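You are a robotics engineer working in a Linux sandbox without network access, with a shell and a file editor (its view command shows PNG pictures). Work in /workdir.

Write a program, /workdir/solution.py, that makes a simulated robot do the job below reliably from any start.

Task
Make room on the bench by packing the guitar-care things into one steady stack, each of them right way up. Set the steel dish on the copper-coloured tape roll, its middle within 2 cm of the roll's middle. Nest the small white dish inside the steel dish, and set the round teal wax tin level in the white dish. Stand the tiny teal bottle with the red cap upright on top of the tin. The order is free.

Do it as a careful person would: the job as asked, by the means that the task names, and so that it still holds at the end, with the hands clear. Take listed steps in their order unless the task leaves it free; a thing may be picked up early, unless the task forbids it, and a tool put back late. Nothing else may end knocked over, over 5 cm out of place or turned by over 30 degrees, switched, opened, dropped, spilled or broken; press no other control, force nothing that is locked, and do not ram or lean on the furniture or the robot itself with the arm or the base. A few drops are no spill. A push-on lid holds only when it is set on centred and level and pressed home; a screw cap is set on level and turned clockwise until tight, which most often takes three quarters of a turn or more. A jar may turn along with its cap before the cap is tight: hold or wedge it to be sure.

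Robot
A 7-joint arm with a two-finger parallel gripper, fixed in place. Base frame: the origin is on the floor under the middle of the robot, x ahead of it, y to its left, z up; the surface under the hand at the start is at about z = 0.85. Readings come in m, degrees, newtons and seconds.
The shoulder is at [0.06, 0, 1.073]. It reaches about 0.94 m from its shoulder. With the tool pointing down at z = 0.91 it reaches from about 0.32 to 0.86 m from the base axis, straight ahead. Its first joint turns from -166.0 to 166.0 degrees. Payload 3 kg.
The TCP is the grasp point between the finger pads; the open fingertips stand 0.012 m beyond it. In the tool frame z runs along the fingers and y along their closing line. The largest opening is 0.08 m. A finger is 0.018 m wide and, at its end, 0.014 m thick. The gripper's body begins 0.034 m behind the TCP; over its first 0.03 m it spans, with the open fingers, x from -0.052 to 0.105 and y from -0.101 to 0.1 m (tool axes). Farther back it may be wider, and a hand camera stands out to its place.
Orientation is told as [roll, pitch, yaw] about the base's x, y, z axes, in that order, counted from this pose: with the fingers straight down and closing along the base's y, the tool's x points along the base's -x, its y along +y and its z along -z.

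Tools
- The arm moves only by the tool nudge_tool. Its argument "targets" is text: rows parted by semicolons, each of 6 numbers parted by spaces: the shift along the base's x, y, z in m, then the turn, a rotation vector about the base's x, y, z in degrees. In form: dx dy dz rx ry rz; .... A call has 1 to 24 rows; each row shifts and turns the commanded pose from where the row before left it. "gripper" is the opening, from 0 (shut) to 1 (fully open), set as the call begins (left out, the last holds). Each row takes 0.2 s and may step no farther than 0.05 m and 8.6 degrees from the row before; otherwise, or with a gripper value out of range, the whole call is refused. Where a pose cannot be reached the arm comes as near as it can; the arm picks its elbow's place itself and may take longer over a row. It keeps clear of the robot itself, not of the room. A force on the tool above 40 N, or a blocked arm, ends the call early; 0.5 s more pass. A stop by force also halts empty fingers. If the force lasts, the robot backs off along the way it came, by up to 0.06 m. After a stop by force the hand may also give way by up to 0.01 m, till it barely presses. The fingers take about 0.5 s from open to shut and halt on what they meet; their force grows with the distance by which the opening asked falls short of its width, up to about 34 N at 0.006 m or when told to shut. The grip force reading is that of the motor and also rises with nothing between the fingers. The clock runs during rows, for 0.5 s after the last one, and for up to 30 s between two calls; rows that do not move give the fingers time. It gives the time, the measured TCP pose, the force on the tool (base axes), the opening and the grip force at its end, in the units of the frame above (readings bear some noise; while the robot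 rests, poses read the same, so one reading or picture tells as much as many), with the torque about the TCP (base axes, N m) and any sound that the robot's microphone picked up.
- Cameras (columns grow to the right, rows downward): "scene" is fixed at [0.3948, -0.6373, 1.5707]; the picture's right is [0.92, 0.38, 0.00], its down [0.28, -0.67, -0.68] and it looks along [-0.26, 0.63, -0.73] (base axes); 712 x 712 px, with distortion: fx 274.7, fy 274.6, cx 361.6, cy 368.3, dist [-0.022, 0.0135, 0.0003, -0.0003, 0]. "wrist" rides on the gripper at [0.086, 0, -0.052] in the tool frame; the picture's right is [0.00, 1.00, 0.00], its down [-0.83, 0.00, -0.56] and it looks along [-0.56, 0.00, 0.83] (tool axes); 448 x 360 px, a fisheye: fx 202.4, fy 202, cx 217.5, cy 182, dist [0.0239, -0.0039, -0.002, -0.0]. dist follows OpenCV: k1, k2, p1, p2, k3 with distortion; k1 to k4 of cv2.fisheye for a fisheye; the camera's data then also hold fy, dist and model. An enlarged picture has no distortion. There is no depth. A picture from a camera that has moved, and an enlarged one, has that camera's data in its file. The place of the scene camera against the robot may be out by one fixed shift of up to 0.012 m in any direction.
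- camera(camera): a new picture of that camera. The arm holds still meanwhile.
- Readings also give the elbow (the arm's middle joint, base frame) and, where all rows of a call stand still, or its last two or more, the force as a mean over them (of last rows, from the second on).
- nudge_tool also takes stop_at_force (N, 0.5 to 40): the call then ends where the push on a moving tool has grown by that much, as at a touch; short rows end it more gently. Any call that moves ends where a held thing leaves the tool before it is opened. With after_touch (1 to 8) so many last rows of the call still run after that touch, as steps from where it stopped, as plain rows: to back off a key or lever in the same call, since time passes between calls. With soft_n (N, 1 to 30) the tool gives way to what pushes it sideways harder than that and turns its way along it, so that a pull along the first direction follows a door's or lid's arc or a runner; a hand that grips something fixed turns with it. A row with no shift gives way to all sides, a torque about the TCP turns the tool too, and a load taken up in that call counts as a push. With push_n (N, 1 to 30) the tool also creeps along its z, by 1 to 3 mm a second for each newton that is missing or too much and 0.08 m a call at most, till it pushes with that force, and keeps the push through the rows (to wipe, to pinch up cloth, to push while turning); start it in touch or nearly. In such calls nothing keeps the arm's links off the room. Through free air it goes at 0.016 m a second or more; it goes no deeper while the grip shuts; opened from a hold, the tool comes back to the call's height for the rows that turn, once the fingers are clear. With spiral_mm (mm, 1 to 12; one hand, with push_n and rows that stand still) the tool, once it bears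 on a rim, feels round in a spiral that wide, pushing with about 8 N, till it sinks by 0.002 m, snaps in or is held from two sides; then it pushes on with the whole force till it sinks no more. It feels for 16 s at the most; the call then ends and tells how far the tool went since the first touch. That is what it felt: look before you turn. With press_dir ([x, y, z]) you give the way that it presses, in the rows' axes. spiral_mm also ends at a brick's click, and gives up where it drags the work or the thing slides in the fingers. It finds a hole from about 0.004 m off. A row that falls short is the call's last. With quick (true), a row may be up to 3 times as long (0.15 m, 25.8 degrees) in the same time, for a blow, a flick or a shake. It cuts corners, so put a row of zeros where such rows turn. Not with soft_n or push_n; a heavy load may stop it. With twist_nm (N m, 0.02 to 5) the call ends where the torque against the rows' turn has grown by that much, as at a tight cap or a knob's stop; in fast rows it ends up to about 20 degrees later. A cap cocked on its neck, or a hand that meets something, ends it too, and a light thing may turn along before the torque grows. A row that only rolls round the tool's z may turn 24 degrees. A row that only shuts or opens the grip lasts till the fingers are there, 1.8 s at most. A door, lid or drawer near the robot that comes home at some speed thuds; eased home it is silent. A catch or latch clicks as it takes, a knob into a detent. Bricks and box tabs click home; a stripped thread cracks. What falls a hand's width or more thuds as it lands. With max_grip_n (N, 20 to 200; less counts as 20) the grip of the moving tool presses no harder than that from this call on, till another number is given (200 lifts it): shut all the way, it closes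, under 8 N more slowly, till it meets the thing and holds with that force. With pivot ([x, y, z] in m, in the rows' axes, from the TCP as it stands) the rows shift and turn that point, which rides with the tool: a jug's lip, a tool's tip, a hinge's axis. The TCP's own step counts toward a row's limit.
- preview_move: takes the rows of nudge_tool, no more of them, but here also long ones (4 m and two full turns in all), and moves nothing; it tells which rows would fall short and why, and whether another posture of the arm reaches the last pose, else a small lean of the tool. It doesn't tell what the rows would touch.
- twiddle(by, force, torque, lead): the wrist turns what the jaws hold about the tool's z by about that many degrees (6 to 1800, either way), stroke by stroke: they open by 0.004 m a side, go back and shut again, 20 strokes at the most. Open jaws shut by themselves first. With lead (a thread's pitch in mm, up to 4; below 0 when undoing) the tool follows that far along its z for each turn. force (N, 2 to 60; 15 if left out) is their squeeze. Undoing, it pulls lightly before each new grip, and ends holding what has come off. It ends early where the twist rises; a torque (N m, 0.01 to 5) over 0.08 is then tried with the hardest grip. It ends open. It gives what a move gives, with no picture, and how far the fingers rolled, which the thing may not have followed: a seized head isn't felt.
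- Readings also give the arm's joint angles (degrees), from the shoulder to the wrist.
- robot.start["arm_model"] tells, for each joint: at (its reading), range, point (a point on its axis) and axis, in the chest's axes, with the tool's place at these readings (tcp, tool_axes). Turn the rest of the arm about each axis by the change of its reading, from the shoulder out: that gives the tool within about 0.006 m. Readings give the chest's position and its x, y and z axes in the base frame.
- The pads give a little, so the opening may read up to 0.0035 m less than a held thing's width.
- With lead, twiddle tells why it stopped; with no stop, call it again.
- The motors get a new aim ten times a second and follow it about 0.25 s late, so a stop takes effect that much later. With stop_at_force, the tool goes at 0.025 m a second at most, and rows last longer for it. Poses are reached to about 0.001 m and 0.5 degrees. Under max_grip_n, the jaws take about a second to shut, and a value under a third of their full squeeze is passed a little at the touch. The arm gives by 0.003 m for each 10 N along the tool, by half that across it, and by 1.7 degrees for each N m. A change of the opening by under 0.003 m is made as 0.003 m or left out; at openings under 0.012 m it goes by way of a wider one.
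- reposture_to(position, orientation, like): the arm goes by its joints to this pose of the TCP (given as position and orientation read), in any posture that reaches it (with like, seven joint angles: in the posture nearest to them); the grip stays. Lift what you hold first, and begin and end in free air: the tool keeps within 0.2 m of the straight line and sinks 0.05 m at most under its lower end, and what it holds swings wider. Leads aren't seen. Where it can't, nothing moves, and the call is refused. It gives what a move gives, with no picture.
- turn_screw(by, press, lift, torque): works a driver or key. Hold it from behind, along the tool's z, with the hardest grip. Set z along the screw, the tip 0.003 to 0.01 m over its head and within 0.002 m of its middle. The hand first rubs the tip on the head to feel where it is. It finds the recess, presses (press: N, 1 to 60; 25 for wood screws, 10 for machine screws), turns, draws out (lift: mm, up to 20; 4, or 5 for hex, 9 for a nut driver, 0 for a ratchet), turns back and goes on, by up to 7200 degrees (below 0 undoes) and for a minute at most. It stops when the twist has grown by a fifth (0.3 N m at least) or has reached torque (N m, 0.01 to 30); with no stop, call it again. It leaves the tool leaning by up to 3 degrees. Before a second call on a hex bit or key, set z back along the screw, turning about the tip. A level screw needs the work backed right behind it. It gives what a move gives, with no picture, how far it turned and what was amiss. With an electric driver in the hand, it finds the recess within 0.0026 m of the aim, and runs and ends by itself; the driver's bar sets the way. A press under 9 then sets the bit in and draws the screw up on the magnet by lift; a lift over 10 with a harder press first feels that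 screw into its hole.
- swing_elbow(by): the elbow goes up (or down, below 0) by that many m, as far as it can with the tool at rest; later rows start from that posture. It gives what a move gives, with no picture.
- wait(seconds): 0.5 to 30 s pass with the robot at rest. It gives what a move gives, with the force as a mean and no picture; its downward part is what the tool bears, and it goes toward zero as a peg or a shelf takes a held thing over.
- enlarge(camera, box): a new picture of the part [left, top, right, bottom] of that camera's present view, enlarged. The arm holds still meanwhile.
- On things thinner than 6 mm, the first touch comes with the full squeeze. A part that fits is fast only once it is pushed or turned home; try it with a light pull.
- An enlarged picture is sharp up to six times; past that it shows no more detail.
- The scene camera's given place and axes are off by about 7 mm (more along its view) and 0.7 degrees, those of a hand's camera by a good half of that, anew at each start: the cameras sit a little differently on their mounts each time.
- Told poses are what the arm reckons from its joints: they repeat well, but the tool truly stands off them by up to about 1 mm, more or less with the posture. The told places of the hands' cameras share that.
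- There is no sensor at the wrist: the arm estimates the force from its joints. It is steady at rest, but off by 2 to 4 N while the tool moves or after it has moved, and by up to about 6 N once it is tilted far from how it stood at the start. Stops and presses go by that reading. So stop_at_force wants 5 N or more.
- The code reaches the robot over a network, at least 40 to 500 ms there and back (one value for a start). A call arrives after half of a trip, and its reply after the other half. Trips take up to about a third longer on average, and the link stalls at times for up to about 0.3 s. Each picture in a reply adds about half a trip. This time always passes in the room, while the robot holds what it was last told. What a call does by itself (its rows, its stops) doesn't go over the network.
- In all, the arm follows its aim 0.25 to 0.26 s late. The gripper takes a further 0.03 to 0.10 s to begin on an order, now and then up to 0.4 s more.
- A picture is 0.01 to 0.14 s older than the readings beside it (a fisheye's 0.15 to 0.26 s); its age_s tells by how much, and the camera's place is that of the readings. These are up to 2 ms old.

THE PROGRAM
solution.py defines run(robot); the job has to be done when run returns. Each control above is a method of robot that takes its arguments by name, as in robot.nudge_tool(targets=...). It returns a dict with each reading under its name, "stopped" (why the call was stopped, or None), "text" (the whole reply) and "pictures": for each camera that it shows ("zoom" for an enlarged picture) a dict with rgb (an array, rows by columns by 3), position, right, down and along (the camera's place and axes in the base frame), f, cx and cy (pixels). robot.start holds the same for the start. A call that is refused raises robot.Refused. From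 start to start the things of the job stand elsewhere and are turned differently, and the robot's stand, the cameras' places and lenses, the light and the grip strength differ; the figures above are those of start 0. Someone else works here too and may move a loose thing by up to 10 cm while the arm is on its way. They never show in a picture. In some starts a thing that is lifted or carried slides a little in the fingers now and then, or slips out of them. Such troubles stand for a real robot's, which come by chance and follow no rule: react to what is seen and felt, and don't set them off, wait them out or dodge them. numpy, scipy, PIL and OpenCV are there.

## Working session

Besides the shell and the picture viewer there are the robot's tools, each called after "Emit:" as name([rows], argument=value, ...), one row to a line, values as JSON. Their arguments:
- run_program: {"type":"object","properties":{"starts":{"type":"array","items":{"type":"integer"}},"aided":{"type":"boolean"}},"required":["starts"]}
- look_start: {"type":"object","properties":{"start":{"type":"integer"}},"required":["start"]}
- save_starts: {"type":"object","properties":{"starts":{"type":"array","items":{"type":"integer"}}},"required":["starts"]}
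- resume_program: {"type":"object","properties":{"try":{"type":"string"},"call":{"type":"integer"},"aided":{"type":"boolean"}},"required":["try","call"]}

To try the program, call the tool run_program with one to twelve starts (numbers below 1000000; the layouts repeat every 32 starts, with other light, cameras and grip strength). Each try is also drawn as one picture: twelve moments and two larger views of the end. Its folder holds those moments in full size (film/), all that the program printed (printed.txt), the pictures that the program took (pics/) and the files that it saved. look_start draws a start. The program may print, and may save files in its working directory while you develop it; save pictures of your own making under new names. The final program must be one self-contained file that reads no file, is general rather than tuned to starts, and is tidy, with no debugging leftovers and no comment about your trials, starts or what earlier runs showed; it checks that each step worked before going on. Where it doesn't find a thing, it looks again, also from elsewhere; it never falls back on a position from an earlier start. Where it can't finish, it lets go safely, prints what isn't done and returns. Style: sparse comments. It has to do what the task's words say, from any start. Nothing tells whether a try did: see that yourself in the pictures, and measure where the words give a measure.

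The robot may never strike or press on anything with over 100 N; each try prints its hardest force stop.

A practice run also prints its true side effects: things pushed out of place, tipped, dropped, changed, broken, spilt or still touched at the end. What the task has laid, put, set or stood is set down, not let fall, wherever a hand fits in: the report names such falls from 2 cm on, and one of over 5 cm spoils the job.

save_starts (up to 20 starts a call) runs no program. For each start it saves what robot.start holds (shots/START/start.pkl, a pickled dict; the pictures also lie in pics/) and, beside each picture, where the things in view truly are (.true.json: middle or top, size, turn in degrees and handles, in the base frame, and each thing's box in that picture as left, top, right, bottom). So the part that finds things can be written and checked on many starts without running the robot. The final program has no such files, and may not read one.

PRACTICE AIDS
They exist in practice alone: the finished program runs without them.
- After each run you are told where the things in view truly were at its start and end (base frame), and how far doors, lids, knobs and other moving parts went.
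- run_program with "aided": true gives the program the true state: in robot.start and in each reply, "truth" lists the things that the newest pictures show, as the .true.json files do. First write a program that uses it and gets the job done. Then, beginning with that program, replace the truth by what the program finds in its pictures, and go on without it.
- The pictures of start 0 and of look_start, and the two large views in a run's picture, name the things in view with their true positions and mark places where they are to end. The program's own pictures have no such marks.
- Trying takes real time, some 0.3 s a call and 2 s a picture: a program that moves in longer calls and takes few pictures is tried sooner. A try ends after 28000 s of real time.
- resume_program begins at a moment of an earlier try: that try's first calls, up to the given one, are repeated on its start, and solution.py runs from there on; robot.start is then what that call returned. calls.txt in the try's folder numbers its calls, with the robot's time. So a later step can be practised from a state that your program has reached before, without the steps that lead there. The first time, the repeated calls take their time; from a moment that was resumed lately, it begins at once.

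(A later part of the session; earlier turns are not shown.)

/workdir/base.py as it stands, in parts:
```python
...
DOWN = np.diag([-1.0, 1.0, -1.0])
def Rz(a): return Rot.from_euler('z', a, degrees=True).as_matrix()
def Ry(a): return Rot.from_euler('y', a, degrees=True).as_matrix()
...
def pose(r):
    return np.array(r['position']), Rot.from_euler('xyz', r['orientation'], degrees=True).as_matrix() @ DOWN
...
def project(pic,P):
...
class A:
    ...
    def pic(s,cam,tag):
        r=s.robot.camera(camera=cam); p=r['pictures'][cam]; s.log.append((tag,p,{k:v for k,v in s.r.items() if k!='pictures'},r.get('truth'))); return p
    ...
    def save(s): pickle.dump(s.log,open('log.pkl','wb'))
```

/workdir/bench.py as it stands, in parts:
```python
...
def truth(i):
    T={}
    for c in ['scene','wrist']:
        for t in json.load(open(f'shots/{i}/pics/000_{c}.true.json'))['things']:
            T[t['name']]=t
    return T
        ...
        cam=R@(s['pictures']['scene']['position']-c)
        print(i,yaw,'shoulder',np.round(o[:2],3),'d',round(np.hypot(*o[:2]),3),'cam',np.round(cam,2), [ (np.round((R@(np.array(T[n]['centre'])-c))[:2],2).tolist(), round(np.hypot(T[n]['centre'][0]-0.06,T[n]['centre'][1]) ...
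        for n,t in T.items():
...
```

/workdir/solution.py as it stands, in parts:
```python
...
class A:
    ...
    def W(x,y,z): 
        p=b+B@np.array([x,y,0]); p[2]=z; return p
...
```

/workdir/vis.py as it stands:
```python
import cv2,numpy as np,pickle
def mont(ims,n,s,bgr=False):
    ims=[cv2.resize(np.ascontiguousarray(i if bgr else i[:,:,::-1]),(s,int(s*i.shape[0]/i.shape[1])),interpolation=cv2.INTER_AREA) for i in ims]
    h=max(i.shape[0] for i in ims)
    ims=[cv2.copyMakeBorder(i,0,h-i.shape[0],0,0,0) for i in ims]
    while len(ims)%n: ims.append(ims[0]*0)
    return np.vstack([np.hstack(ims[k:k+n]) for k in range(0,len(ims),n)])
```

View /workdir/v/a.png

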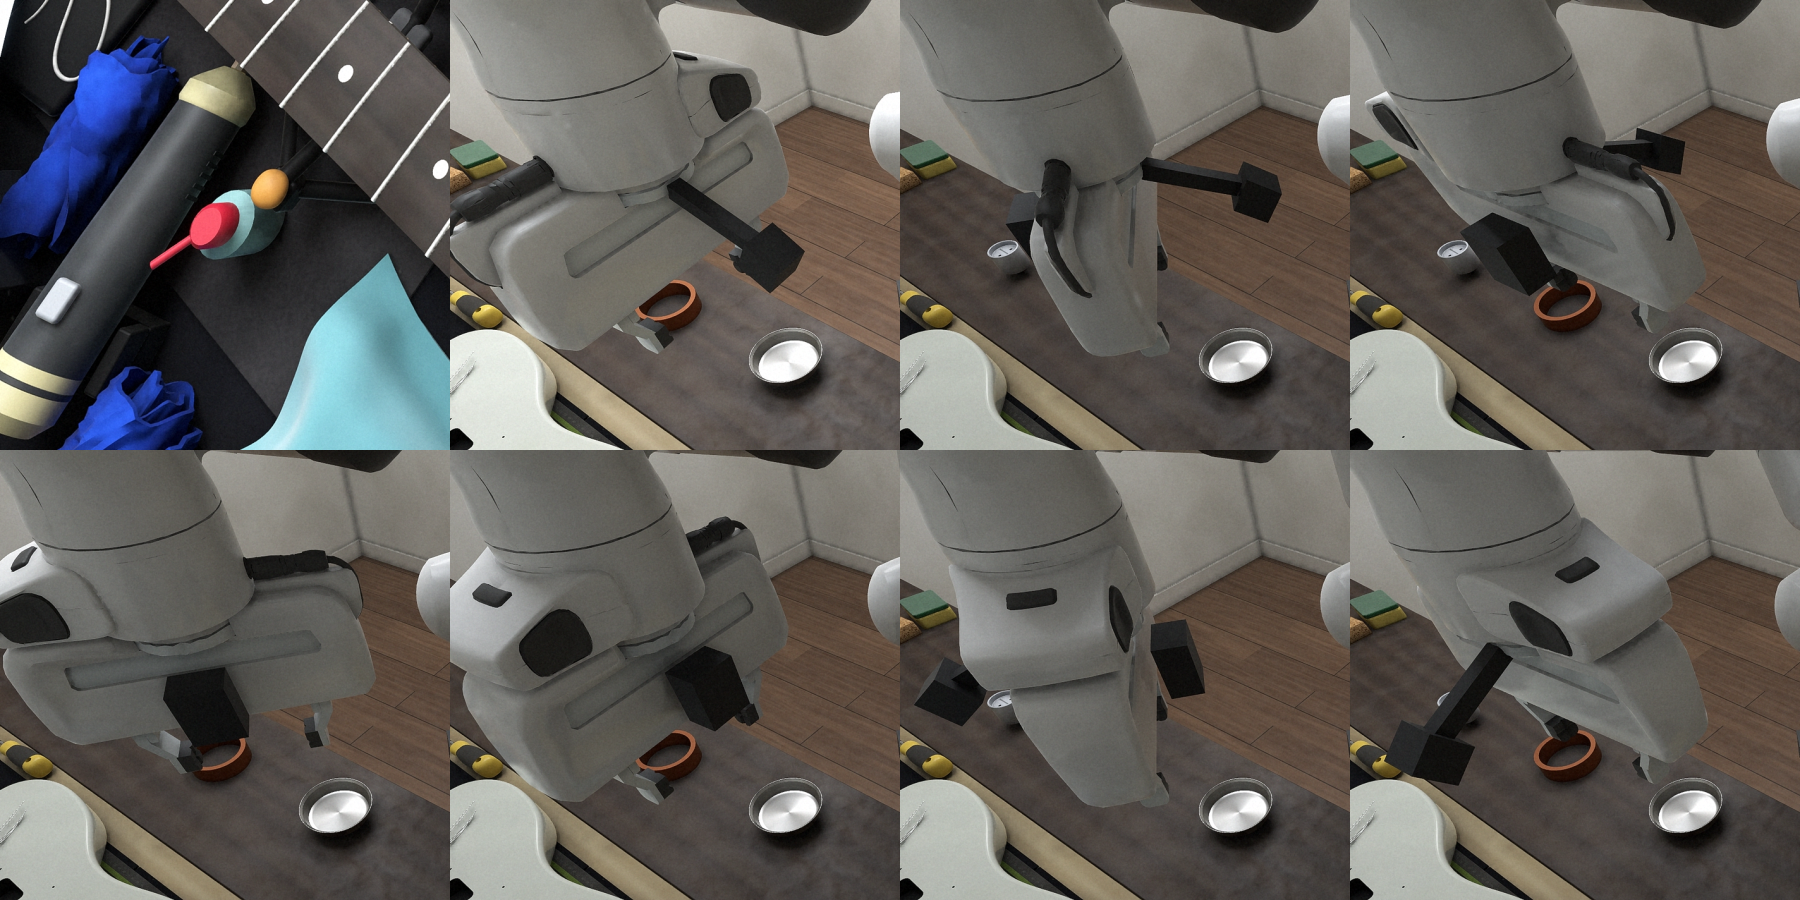

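View /workdir/v/b.png

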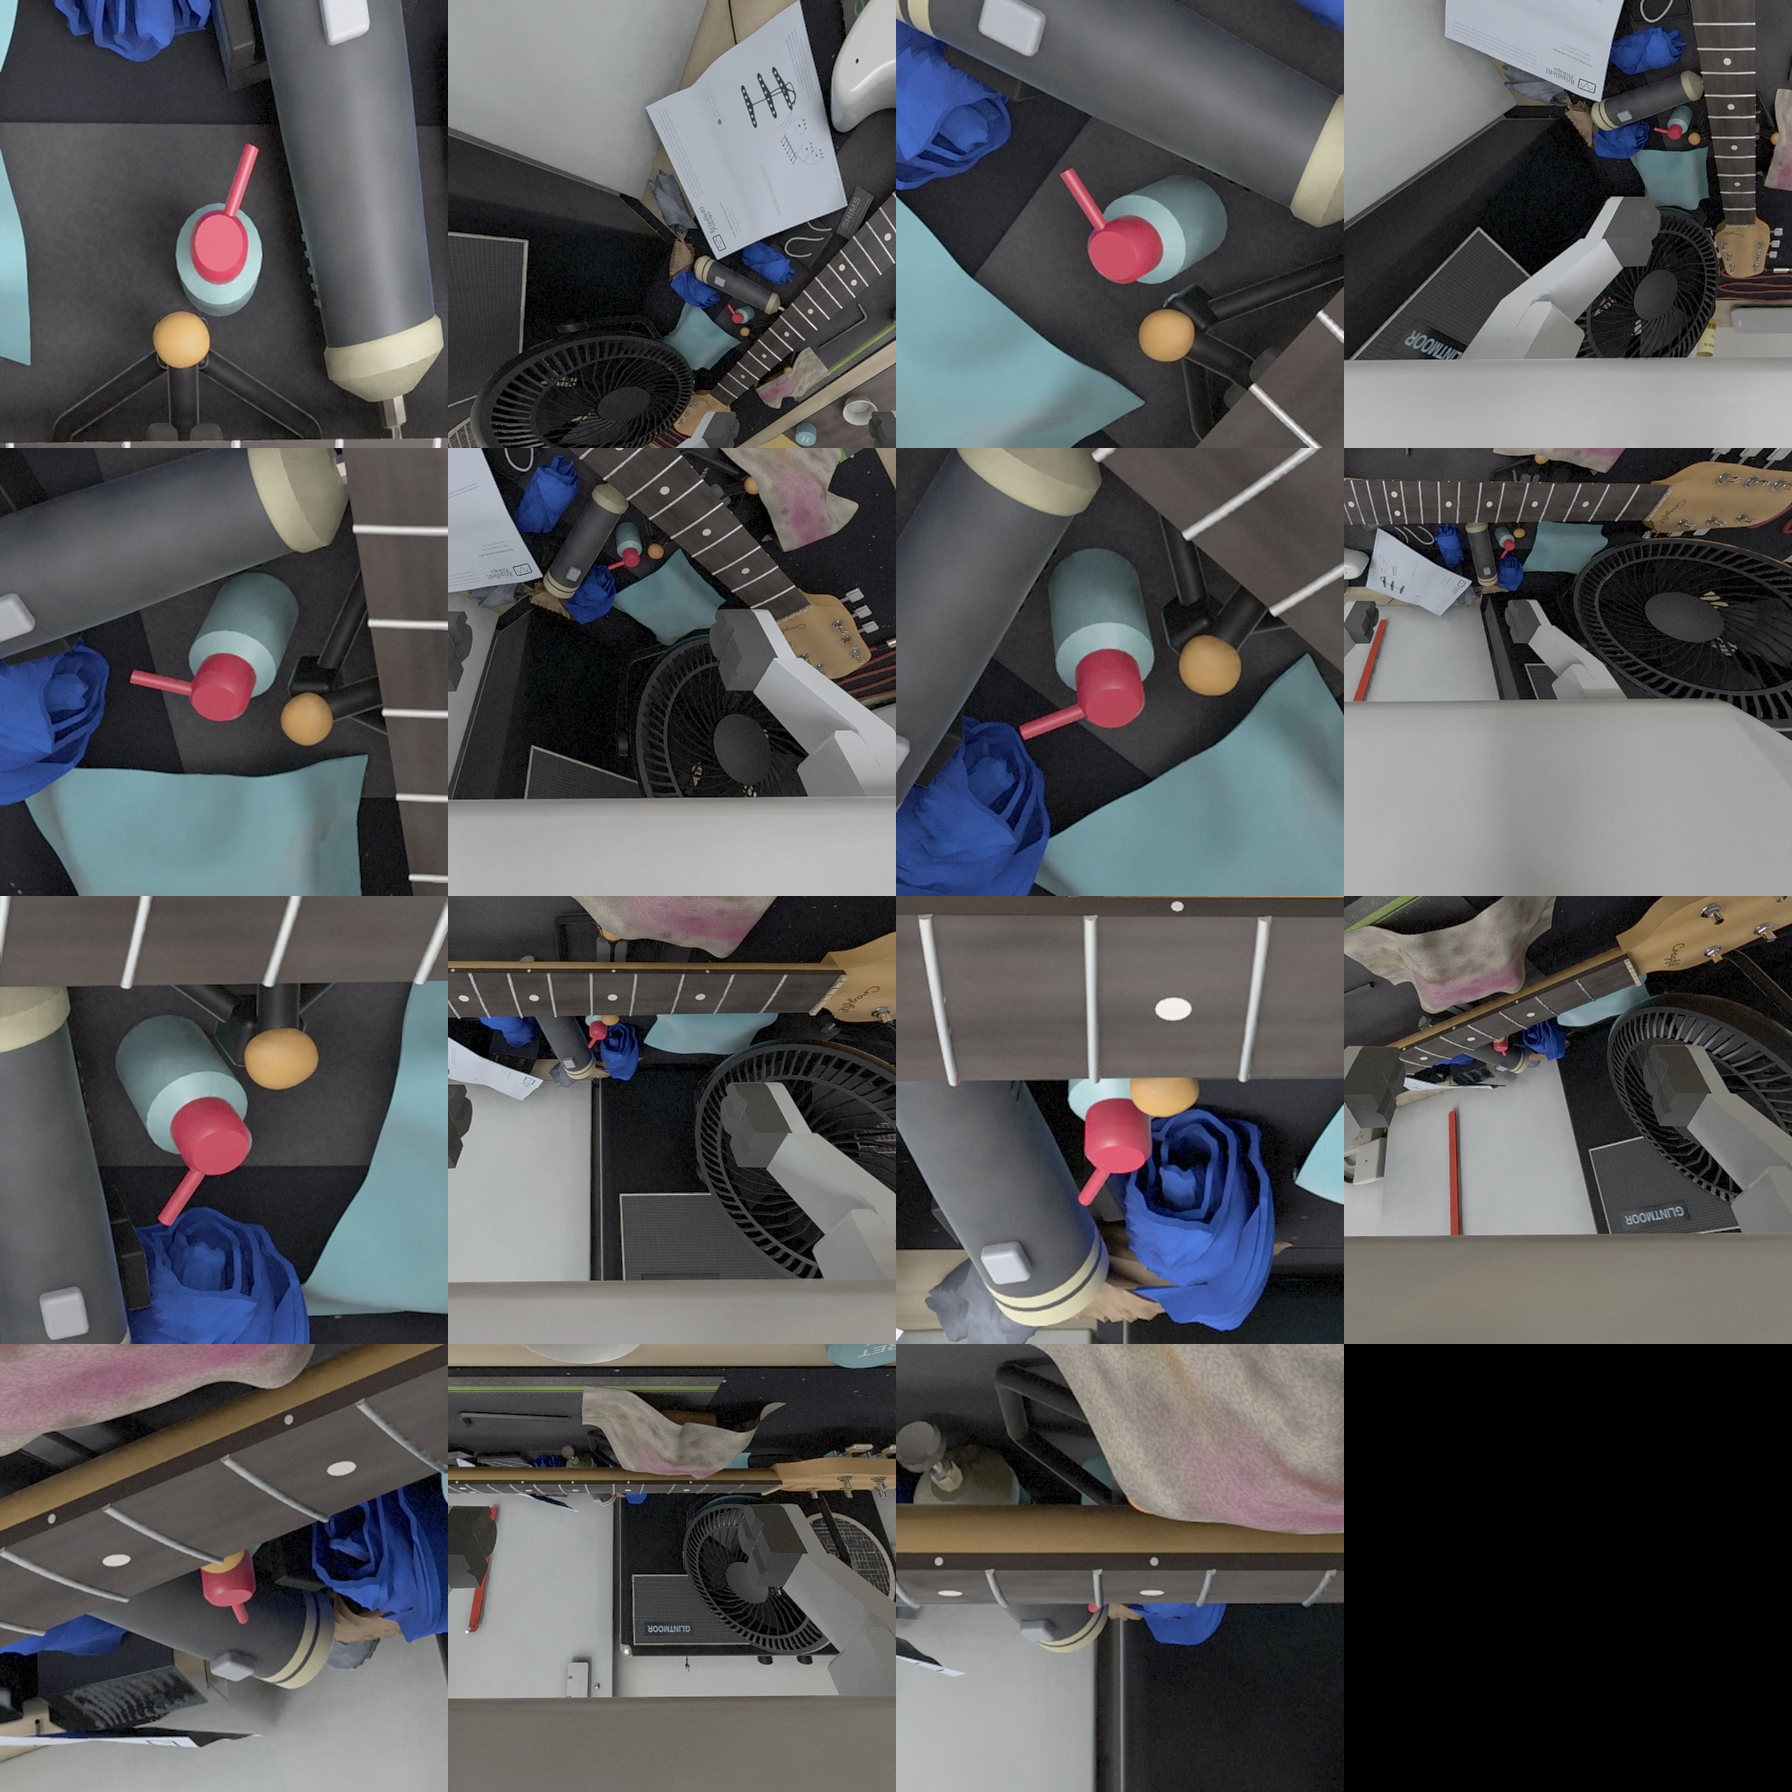

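```bash
cd /workdir; cat >> vis.py <<'E'
from base import *
def boxedges(lo,hi):
    import itertools
    C=np.array(list(itertools.product(*zip(lo,hi)))); return [(C[i],C[j]) for i in range(8) for j in range(i) if bin(i^j).count('1')==1]
def seg(im,pic,A,B,col,s=1):
    P=np.linspace(A,B,12); d=(P-pic['position'])@pic['along']
    if (d<0.01).any(): return
    u=project(pic,P)*s+(s-1)/2; cv2.polylines(im,[np.clip(u*16,-1e6,1e6).astype(np.int32)],False,col,1,cv2.LINE_AA,4)
def circ(im,pic,c,n,r,col,s=1):
    n=np.array(n,float)/np.linalg.norm(n); a=np.cross(n,[0.1,0.9,0.3]); a/=np.linalg.norm(a); b=np.cross(n,a)
    t=np.linspace(0,2*np.pi,80)[:,None]; P=c+r*(np.cos(t)*a+np.sin(t)*b)
    if ((P-pic['position'])@pic['along']<0.01).any(): return
    u=project(pic,P)*s+(s-1)/2; cv2.polylines(im,[np.clip(u*16,-1e6,1e6).astype(np.int32)],False,col,1,cv2.LINE_AA,4)
g=lambda i:np.ascontiguousarray((255*(i/255.)**0.6).astype(np.uint8))
E
python3 -c "
from vis import *
L=pickle.load(open('runs/005_start3/log.pkl','rb'))
ims=[]
for t,p,r,_ in L:
    if not t.startswith('hand'): continue
    P,R=pose(r); im=g(p['rgb'])
    for lo,hi,col in [((-0.052,-0.015,-0.085),(-0.02,0.015,-0.04),(255,0,0)),((-0.02,-0.1,-0.1),(0.02,0.1,-0.034),(0,255,0)),((-0.009,0.04,-0.005),(0.009,0.054,0.012),(255,255,0)),((-0.009,-0.04,-0.005),(0.009,-0.054,0.012),(255,255,0)),((0.085,-0.001,-0.053),(0.087,0.001,-0.051),(0,255,255))]:
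        for A,B in boxedges(lo,hi): seg(im,p,P+R@A,P+R@B,col)
    ims.append(im)
cv2.imwrite('v/a.png',mont([ims[i] for i in [0,1,2,3,5,6]],3,660))
"
```

```text
(no output)
```

View /workdir/v/a.png

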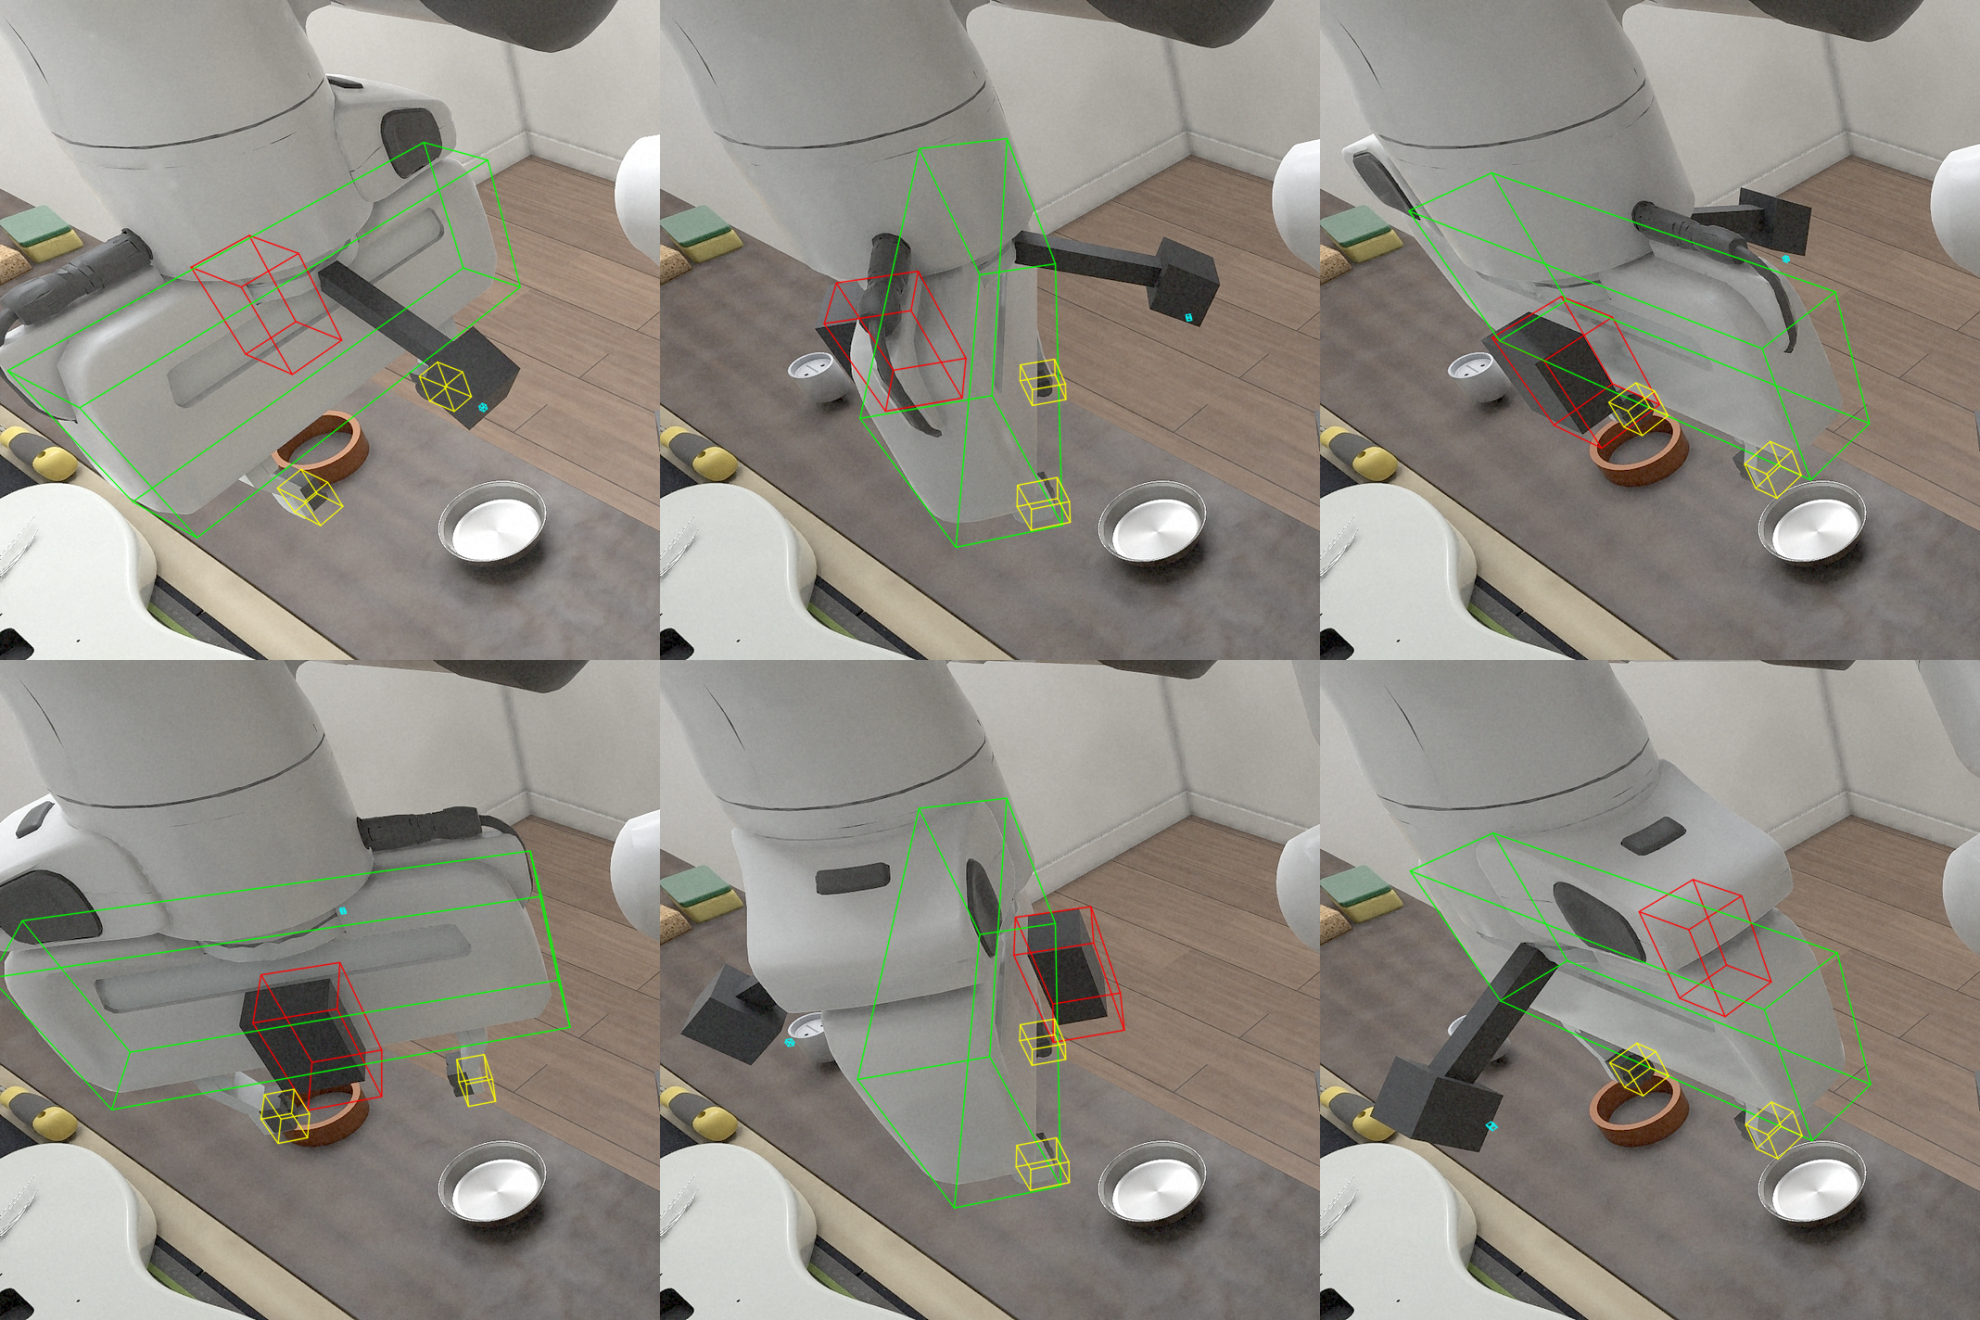

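```bash
cd /workdir; cat > ov.py <<'E'
from vis import *
from bench import truth
L=pickle.load(open('runs/005_start3/log.pkl','rb'))
def draw(p,i,s=1):
    T=truth(i)['small oil bottle']; b=np.array(T['centre']); b[2]=0; B=Rz(T['yaw']); W=lambda v:b+B@np.array(v,float)
    im=g(p['rgb']); im=cv2.resize(im,None,fx=s,fy=s,interpolation=cv2.INTER_CUBIC)
    ax=np.array([0.636,-0.636,0.43]); c=np.array([-0.175,0.045,0.985])
    circ(im,p,W(c+0.028*ax),B@ax,0.092,(255,0,0),s); circ(im,p,W(c-0.028*ax),B@ax,0.092,(255,128,0),s); circ(im,p,W(c+0.04*ax),B@ax,0.02,(255,0,0),s)
    for lo,hi,col in [((-0.15,-0.092,0.90),(0.25,-0.044,0.912),(0,255,0)),((-0.40,0.17,0.85),(0.0,0.3,1.13),(255,255,0))]:
        for A,C in boxedges(lo,hi): seg(im,p,W(A),W(C),col,s)
    circ(im,p,W([0,0,0.901]),[0,0,1],0.007,(0,255,255),s)
    return im
ims=[draw(p,3,1.4) for t,p,r,_ in L if t=='zoom area'][:6]
for i in [2,4,8,1,20,29]:
    p=pickle.load(open(f'shots/{i}/start.pkl','rb'))['pictures']['scene']; im=draw(p,i,2)
    T=truth(i)['small oil bottle']; u=(project(p,np.array(T['centre'])+[0,0,0.08])[0]*2).astype(int); u=np.clip(u,310,1424-310)
    ims.append(im[u[1]-310:u[1]+310,u[0]-310:u[0]+310])
cv2.imwrite('v/a.png',mont(ims,4,490))
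E
python3 ov.py
```

```text
(no output)
```

View /workdir/v/a.png

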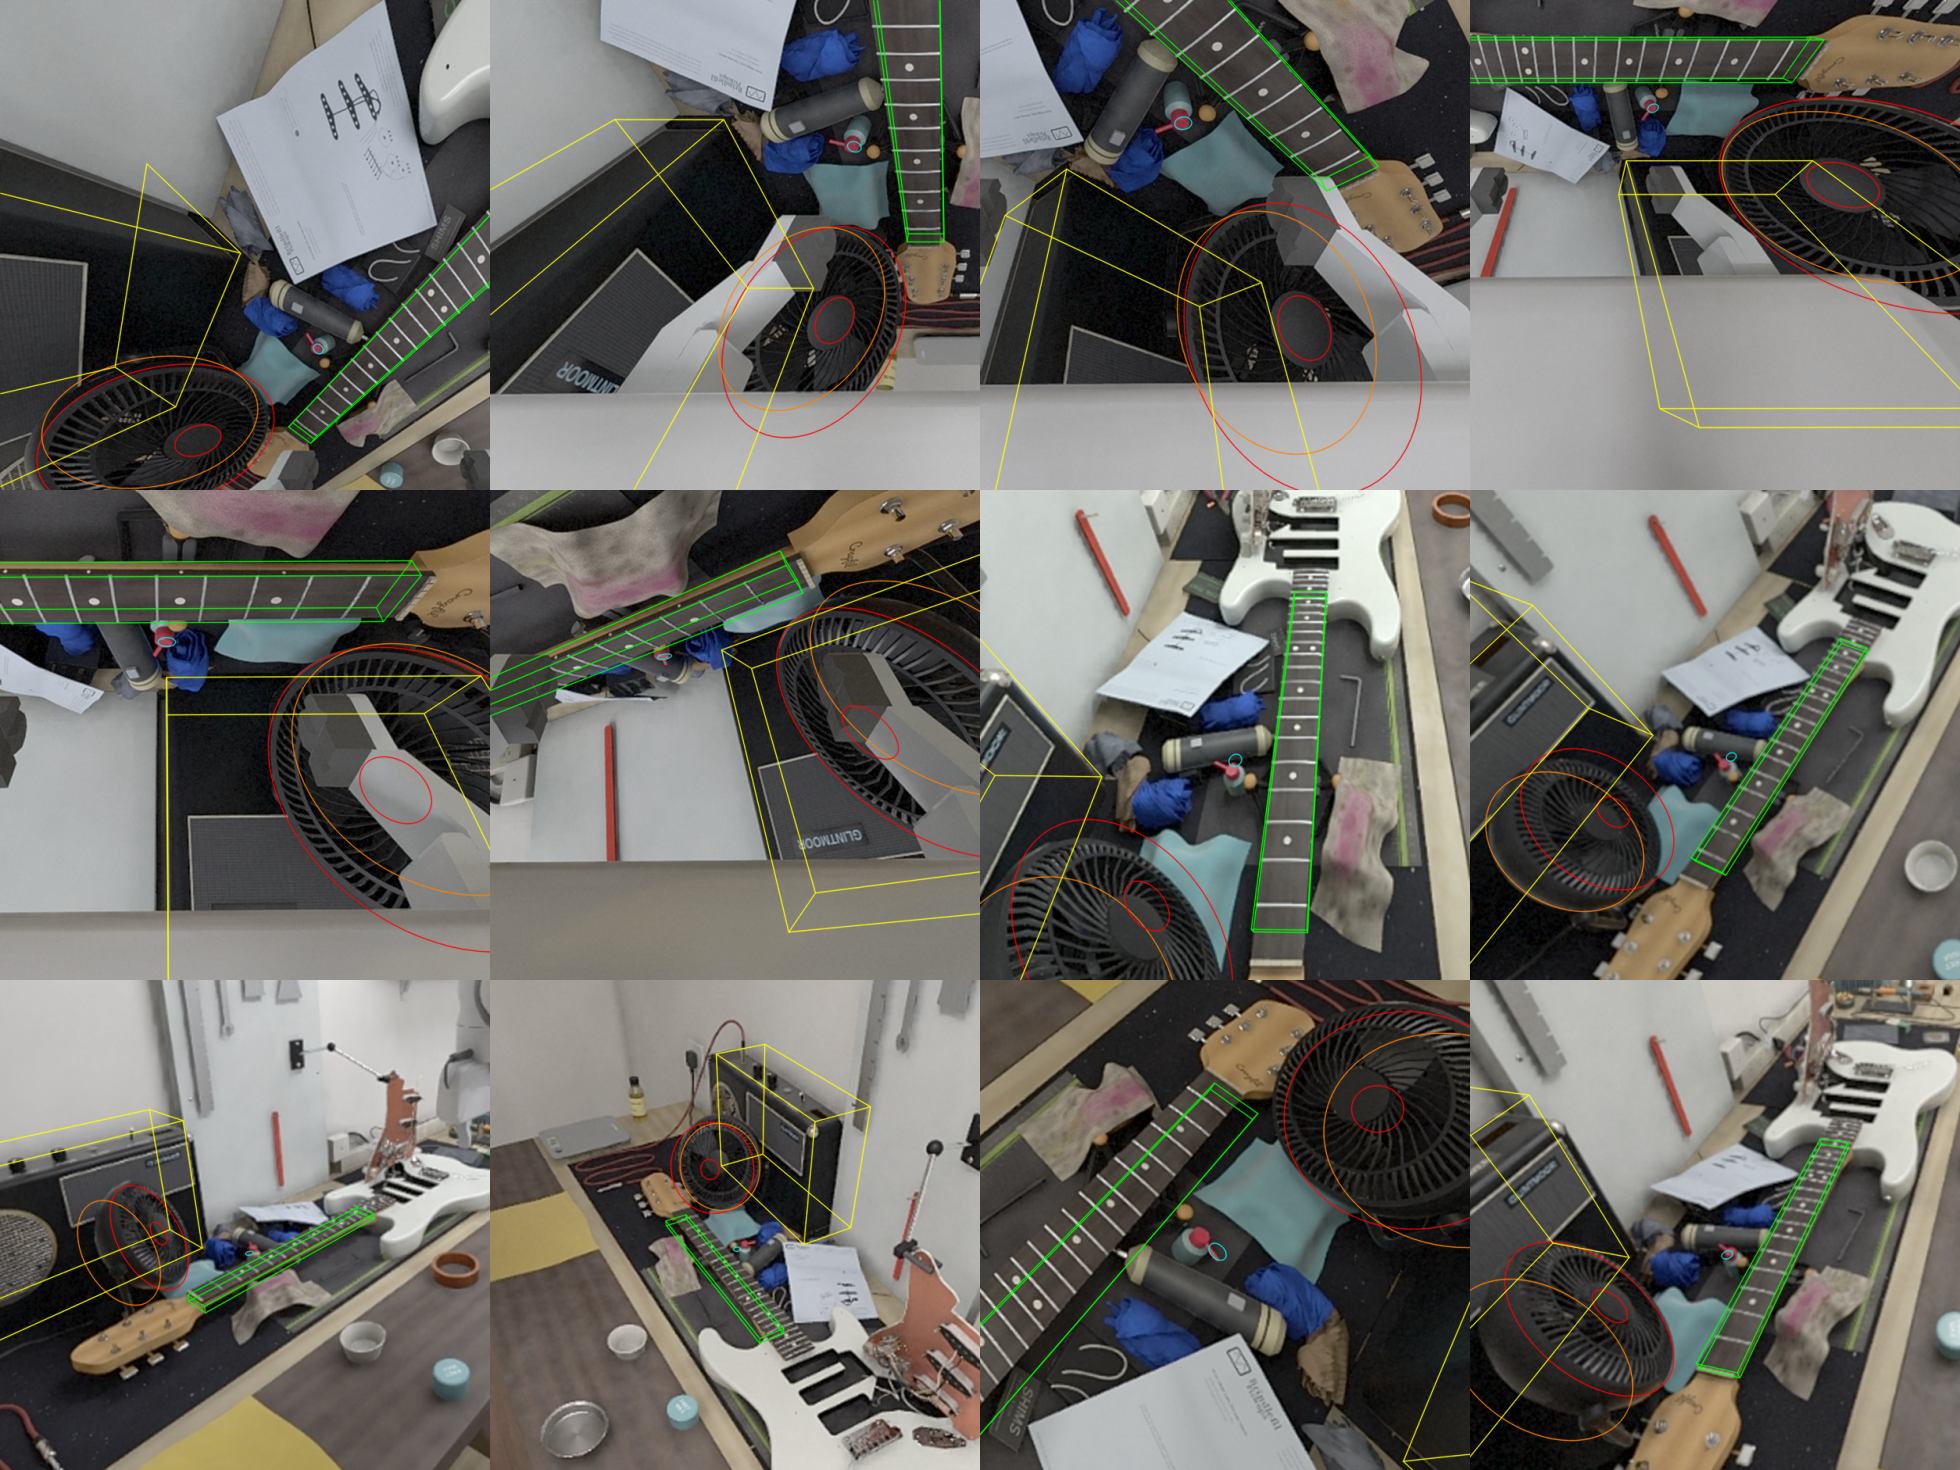

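```bash
cd /workdir; cat > clear.py <<'E'
from base import *
def grid(lo,hi,s=0.003):
    ax=[np.linspace(a,b,max(2,int(abs(b-a)/s)+1)) for a,b in zip(lo,hi)]
    G=np.array(np.meshgrid(*ax)).reshape(3,-1).T
    m=np.zeros(len(G),bool)
    for k in range(3): m|=(G[:,k]==ax[k][0])|(G[:,k]==ax[k][-1])
    return G[m]
def hand(op):
    cam=grid((-0.012,)*3,(0.012,)*3)@Ry(-34).T+[0.086+0.56*0.013,0,-0.052-0.83*0.013]
    return dict(body=np.vstack([grid((-0.018,-0.101,-0.05),(0.018,0.101,-0.034),0.005),grid((-0.027,-0.103,-0.11),(0.027,0.103,-0.05),0.005)]),box=grid((-0.052,-0.015,-0.085),(-0.03,0.015,-0.036)),cam=cam,
      fing=np.vstack([grid((-0.009,s*op/2,-0.034),(0.009,s*(op/2+0.014),0.012),0.002) for s in (1,-1)]))
def dbox(P,lo,hi):
    q=np.maximum(np.array(lo)-P,P-np.array(hi)); return np.linalg.norm(np.maximum(q,0),axis=1)+np.minimum(q.max(1),0)
def dcyl(P,c,ax,r,h):
    d=P-c; z=d@ax; rr=np.linalg.norm(d-z[:,None]*ax,axis=1); q=np.c_[rr-r,abs(z)-h]; return np.linalg.norm(np.maximum(q,0),axis=1)+np.minimum(q.max(1),0)
ta=np.array([np.cos(np.radians(106))*0.985,np.sin(np.radians(106))*0.985,0.174])
OB=dict(fan=lambda P:dcyl(P,np.array([-0.175,0.045,0.985]),np.array([0.636,-0.636,0.43])/0.997,0.096,0.034),neck=lambda P:dbox(P,(-0.15,-0.092,0.89),(0.25,-0.044,0.910)),
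 tool=lambda P:dcyl(P,np.array([0.034,0.027,0.881]),ta,0.0165,0.057),ball=lambda P:np.linalg.norm(P-[-0.01,-0.021,0.894],axis=1)-0.007,rag=lambda P:dbox(P,(-0.12,-0.2,0.85),(-0.0,-0.105,0.908)),
 switch=lambda P:np.linalg.norm(P-[0.029,0.045,0.901],axis=1)-0.006)
if __name__=='__main__':
  H=hand(0.028)
  for flip in (180,0):
    for t in (0,10,15,20,24):
      for az in (65,76,90,100,110,120):
        R=Rz(az)@Ry(-t)@Rz(flip)@DOWN
        tcp=np.array([0,0,0.894])-R[:,2]*0.006
        out=[]
        for o,f in OB.items():
            d={k:f(tcp+P@R.T).min() for k,P in H.items()}; k=min(d,key=d.get)
            if d[k]<0.015: out.append('%s/%s %.1f'%(o,k,d[k]*1000))
        print(flip,t,az,out)
E
python3 clear.py
```

```text
180 0 65 ['fan/body -2.1', 'tool/fing 1.1', 'ball/fing 12.9']
180 0 76 ['fan/body -2.1', 'tool/fing -0.8', 'ball/fing 9.7']
180 0 90 ['fan/body 8.3', 'tool/fing -2.1', 'ball/fing 5.6']
180 0 100 ['tool/fing -2.2', 'ball/fing 3.0']
180 0 110 ['tool/fing -1.5', 'ball/fing 0.3']
180 0 120 ['tool/fing -1.7', 'ball/fing -2.7']
180 10 65 ['fan/body -2.1', 'tool/fing 1.7', 'ball/fing 12.6']
180 10 76 ['fan/body 2.3', 'tool/fing -0.0', 'ball/fing 9.4']
180 10 90 ['fan/body 14.1', 'tool/fing -1.2', 'ball/fing 5.4']
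180 10 100 ['tool/fing -1.3', 'ball/fing 2.7']
180 10 110 ['tool/fing -1.6', 'ball/fing 0.1']
180 10 120 ['tool/fing -2.6', 'ball/fing -2.9']
180 15 65 ['fan/body -2.0', 'neck/box 11.1', 'tool/fing 2.2', 'ball/fing 12.3']
180 15 76 ['fan/body 4.4', 'neck/box 11.1', 'tool/fing 0.5', 'ball/fing 9.0']
180 15 90 ['neck/box 11.1', 'tool/fing -0.7', 'ball/fing 5.0']
180 15 100 ['neck/box 11.1', 'tool/fing -0.8', 'ball/fing 2.4']
180 15 110 ['neck/box 11.1', 'tool/fing -2.0', 'ball/fing -0.2']
180 15 120 ['neck/box 11.1', 'tool/fing -2.9', 'ball/fing -3.1']
180 20 65 ['fan/body -0.7', 'neck/box 5.7', 'tool/fing 2.8', 'ball/fing 11.9']
180 20 76 ['fan/body 6.4', 'neck/box 5.7', 'tool/fing 1.1', 'ball/fing 8.6']
180 20 90 ['neck/box 5.7', 'tool/fing -0.1', 'ball/fing 4.5']
180 20 100 ['neck/box 5.7', 'tool/fing -0.9', 'ball/fing 1.8']
180 20 110 ['neck/box 5.7', 'tool/fing -2.4', 'ball/fing -0.6']
180 20 120 ['neck/box 5.7', 'tool/fing -3.1', 'ball/fing -3.5']
180 24 65 ['fan/body 0.3', 'neck/box 1.2', 'tool/fing 3.3', 'ball/fing 11.5']
180 24 76 ['fan/body 7.8', 'neck/box 1.2', 'tool/fing 1.6', 'ball/fing 8.1']
180 24 90 ['neck/box 1.2', 'tool/fing 0.3', 'ball/fing 4.0']
180 24 100 ['neck/box 1.2', 'tool/fing -1.2', 'ball/fing 1.3']
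180 24 110 ['neck/box 1.2', 'tool/fing -2.6', 'ball/fing -1.0']
180 24 120 ['neck/box 1.2', 'tool/fing -3.2', 'ball/fing -3.8']
0 0 65 ['fan/body -2.1', 'tool/fing 1.1', 'ball/fing 12.9']
0 0 76 ['fan/body -2.1', 'tool/fing -0.8', 'ball/fing 9.7']
0 0 90 ['fan/body 8.3', 'tool/fing -2.1', 'ball/fing 5.6']
0 0 100 ['tool/fing -2.2', 'ball/fing 3.0']
0 0 110 ['tool/fing -1.5', 'ball/fing 0.3']
0 0 120 ['tool/fing -1.7', 'ball/fing -2.7']
0 10 65 ['fan/body -2.1', 'tool/fing 1.7', 'ball/fing 12.6']
0 10 76 ['fan/body 2.3', 'tool/fing -0.0', 'ball/fing 9.4']
0 10 90 ['fan/body 14.1', 'tool/fing -1.2', 'ball/fing 5.4']
0 10 100 ['tool/fing -1.3', 'ball/fing 2.7']
0 10 110 ['tool/fing -1.6', 'ball/fing 0.1']
0 10 120 ['tool/fing -2.6', 'ball/fing -2.9']
0 15 65 ['fan/body -2.0', 'neck/cam 9.4', 'tool/fing 2.2', 'ball/fing 12.3', 'rag/cam 11.8']
0 15 76 ['fan/body 4.4', 'neck/cam 12.8', 'tool/fing 0.5', 'ball/fing 9.0', 'rag/cam 11.4']
0 15 90 ['tool/fing -0.7', 'ball/fing 5.0', 'rag/cam 11.4']
0 15 100 ['neck/cam 14.5', 'tool/fing -0.8', 'ball/fing 2.4', 'rag/cam 13.2']
0 15 110 ['neck/cam 10.3', 'tool/fing -2.0', 'ball/fing -0.2']
0 15 120 ['neck/cam 9.4', 'tool/fing -2.9', 'ball/fing -3.1']
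0 20 65 ['fan/body -0.7', 'neck/cam 1.3', 'tool/fing 2.8', 'ball/fing 11.9', 'rag/cam 2.5']
0 20 76 ['fan/body 6.4', 'neck/cam 8.5', 'tool/fing 1.1', 'ball/fing 8.6', 'rag/cam 2.0']
0 20 90 ['neck/cam 13.4', 'tool/fing -0.1', 'ball/fing 4.5', 'rag/cam 2.0']
0 20 100 ['neck/cam 10.5', 'tool/fing -0.9', 'ball/fing 1.8', 'rag/cam 7.3']
0 20 110 ['neck/cam 4.9', 'tool/fing -2.4', 'ball/fing -0.6']
0 20 120 ['neck/cam -0.0', 'tool/fing -3.1', 'ball/fing -3.5']
0 24 65 ['fan/body 0.3', 'neck/cam -0.8', 'tool/fing 3.3', 'ball/fing 11.5', 'rag/cam -2.5']
0 24 76 ['fan/body 7.8', 'neck/cam 5.7', 'tool/fing 1.6', 'ball/fing 8.1', 'rag/cam -4.0']
0 24 90 ['neck/cam 10.7', 'tool/fing 0.3', 'ball/fing 4.0', 'rag/cam -4.4']
0 24 100 ['neck/cam 7.7', 'tool/fing -1.2', 'ball/fing 1.3', 'rag/cam 6.6']
0 24 110 ['neck/cam 2.2', 'tool/fing -2.6', 'ball/fing -1.0']
0 24 120 ['neck/cam -4.7', 'tool/fing -3.2', 'ball/fing -3.8']
```

```bash
cd /workdir; cat > shp.py <<'E'
from vis import *
from scipy.optimize import least_squares
from bench import truth
L=pickle.load(open('runs/004_start2/log.pkl','rb')); T=truth(2)
def corr(p,he):
    C=np.array([p['right'],p['down'],p['along']]).T; q=dict(p); q['position']=p['position']+C@he[:3]
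    C2=C@Rot.from_rotvec(he[3:]).as_matrix(); q['right'],q['down'],q['along']=C2.T; return q
def ring(c,r,h,t): return np.c_[c[0]+r*np.cos(t),c[1]+r*np.sin(t),0*t+h]
def meas(p,c,r,h,w,t):
    im=cv2.GaussianBlur(p['rgb'].astype(np.float32),(0,0),0.7)
    u=project(p,ring(c,r,h,t)); d=project(p,ring(c,r,h,t+1e-3))-u; d/=np.linalg.norm(d,axis=1)[:,None]; n=np.c_[d[:,1],-d[:,0]]
    s=np.arange(-w,w+.01,.25); X=(u[:,None]+s[None,:,None]*n[:,None]).astype(np.float32)
    v=cv2.remap(im,X[...,0],X[...,1],cv2.INTER_CUBIC); gr=np.linalg.norm(v[:,4:]-v[:,:-4],axis=2); k=gr.argmax(1)
    return u+s[k+2][:,None]*n,n
t=np.linspace(0,2*np.pi,90,endpoint=False)
obs=[('roll of copper tape',0.045,0.875),('roll of copper tape',0.038,0.875),('small oil dish',0.0335,0.879),('steel parts dish',0.05,0.88)]
names=['roll of copper tape','small oil dish','steel parts dish']
x=np.r_[np.zeros(6),np.ravel([T[n]['centre'][:2] for n in names]),np.ravel([o[1:] for o in obs])]; x0=x.copy()
for w in [14,10,6,4,3,3]:
    M=[]
    for k,(n,_,_) in enumerate(obs):
        j=names.index(n)
        if w>6 and k==1: continue
        for tag,p,r,_ in L:
            if tag=='zoom '+n: M.append((p,j,k)+meas(corr(p,x[:6]),x[6+2*j:8+2*j],*x[12+2*k:14+2*k],w,t))
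    def res(x):
        o=[((project(corr(p,x[:6]),ring(x[6+2*j:8+2*j],*x[12+2*k:14+2*k],t))-u)*n).sum(1) for p,j,k,u,n in M]
        return np.r_[np.concatenate(o),(x-x0)/np.r_[[0.004]*3,[0.007]*3,[0.0002]*6,[0.0005,0.00005,0.001,0.00005,0.001,0.0005,0.001,0.0005]]]
    x=least_squares(res,x,loss='soft_l1',f_scale=w/6,x_scale=1e-3).x
    print(w,np.median(abs(res(x))),np.round(x[:3]*1e3,1),np.round(np.degrees(x[3:6]),2),np.round((x-x0)[6:12]*1e3,1),np.round(x[12:]*1e3,1))
he=x[:6]; np.save('he2.npy',he)
RINGS={'wax tin':[(0.024,0.878),(0.022,0.88),(0.0235,0.85),(0.024,0.87)],'small oil dish':[(0.0335,0.879),(0.0245,0.853),(0.026,0.85)],'steel parts dish':[(0.05,0.88),(0.047,0.876),(0.041,0.852),(0.042,0.85)],'roll of copper tape':[(0.045,0.875),(0.038,0.875),(0.045,0.85)],
'bottle':[(0.0115,0.855),(0.0115,0.883),(0.007,0.889),(0.007,0.900),(0.006,0.901)]}
ims=[]
for tag,p,r,_ in L:
    if tag.startswith('zoom'):
        n=tag[5:]; c=T['small oil bottle' if n=='bottle' else n]['centre']; q=corr(p,he); s=3
        if n in names: c=x[6+2*names.index(n):][:2]
        im=cv2.resize(g(p['rgb']),None,fx=s,fy=s,interpolation=cv2.INTER_CUBIC)
        for rr,h in RINGS[n]:
            for u in project(q,ring(c,rr,h,t[::2]))*s+1: cv2.circle(im,tuple((u*16).astype(int)),20,(0,255,0),-1,cv2.LINE_AA,4)
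        U=project(q,np.vstack([ring(c,rr,h,t) for rr,h in RINGS[n]]))*s; m=(U.max(0)+U.min(0))/2; hf=int((U.max(0)-U.min(0)).max()/2+20)
        ims.append(cv2.getRectSubPix(im,(2*hf,2*hf),tuple(m)))
cv2.imwrite('v/a.png',mont(ims[:6]+ims[-3:],3,640))
E
python3 shp.py
```

```text
14 0.6427698196816506 [ 0.5 -0.8 -0.6] [-0.51 -0.23 -0.32] [-0.  -0.1 -0.2 -0.2  0.2  0.3] [ 45.1 875.   38.  875.   34.  880.3  49.8 881.1]
10 0.4966680061565436 [ 0.1 -0.3 -0.1] [-0.29 -0.08 -0.32] [-0.1 -0.1 -0.2 -0.2  0.3  0.3] [ 45.1 875.   38.  875.   34.  879.8  49.8 880.7]
6 0.20434886504856392 [0.1 0.1 0.5] [-0.08 -0.06 -0.33] [-0.1 -0.1 -0.1 -0.1  0.3  0.3] [ 45.1 875.   38.  875.   34.  879.1  49.8 880.2]
4 0.23784498214320313 [0.1 0.1 0.5] [-0.09 -0.05 -0.33] [-0.  -0.1 -0.1 -0.1  0.3  0.3] [ 45.1 875.   38.  875.   34.  879.1  49.8 880.2]
3 0.2608339743364021 [0.1 0.2 0.6] [-0.06 -0.06 -0.32] [-0.  -0.1 -0.1 -0.1  0.3  0.3] [ 45.1 875.   38.  875.   34.  879.1  49.8 880.4]
3 0.24115731941216523 [0.2 0.2 0.5] [-0.06 -0.07 -0.32] [-0.  -0.1 -0.1 -0.1  0.3  0.3] [ 45.1 875.   38.  875.   34.  879.1  49.8 880.3]
```

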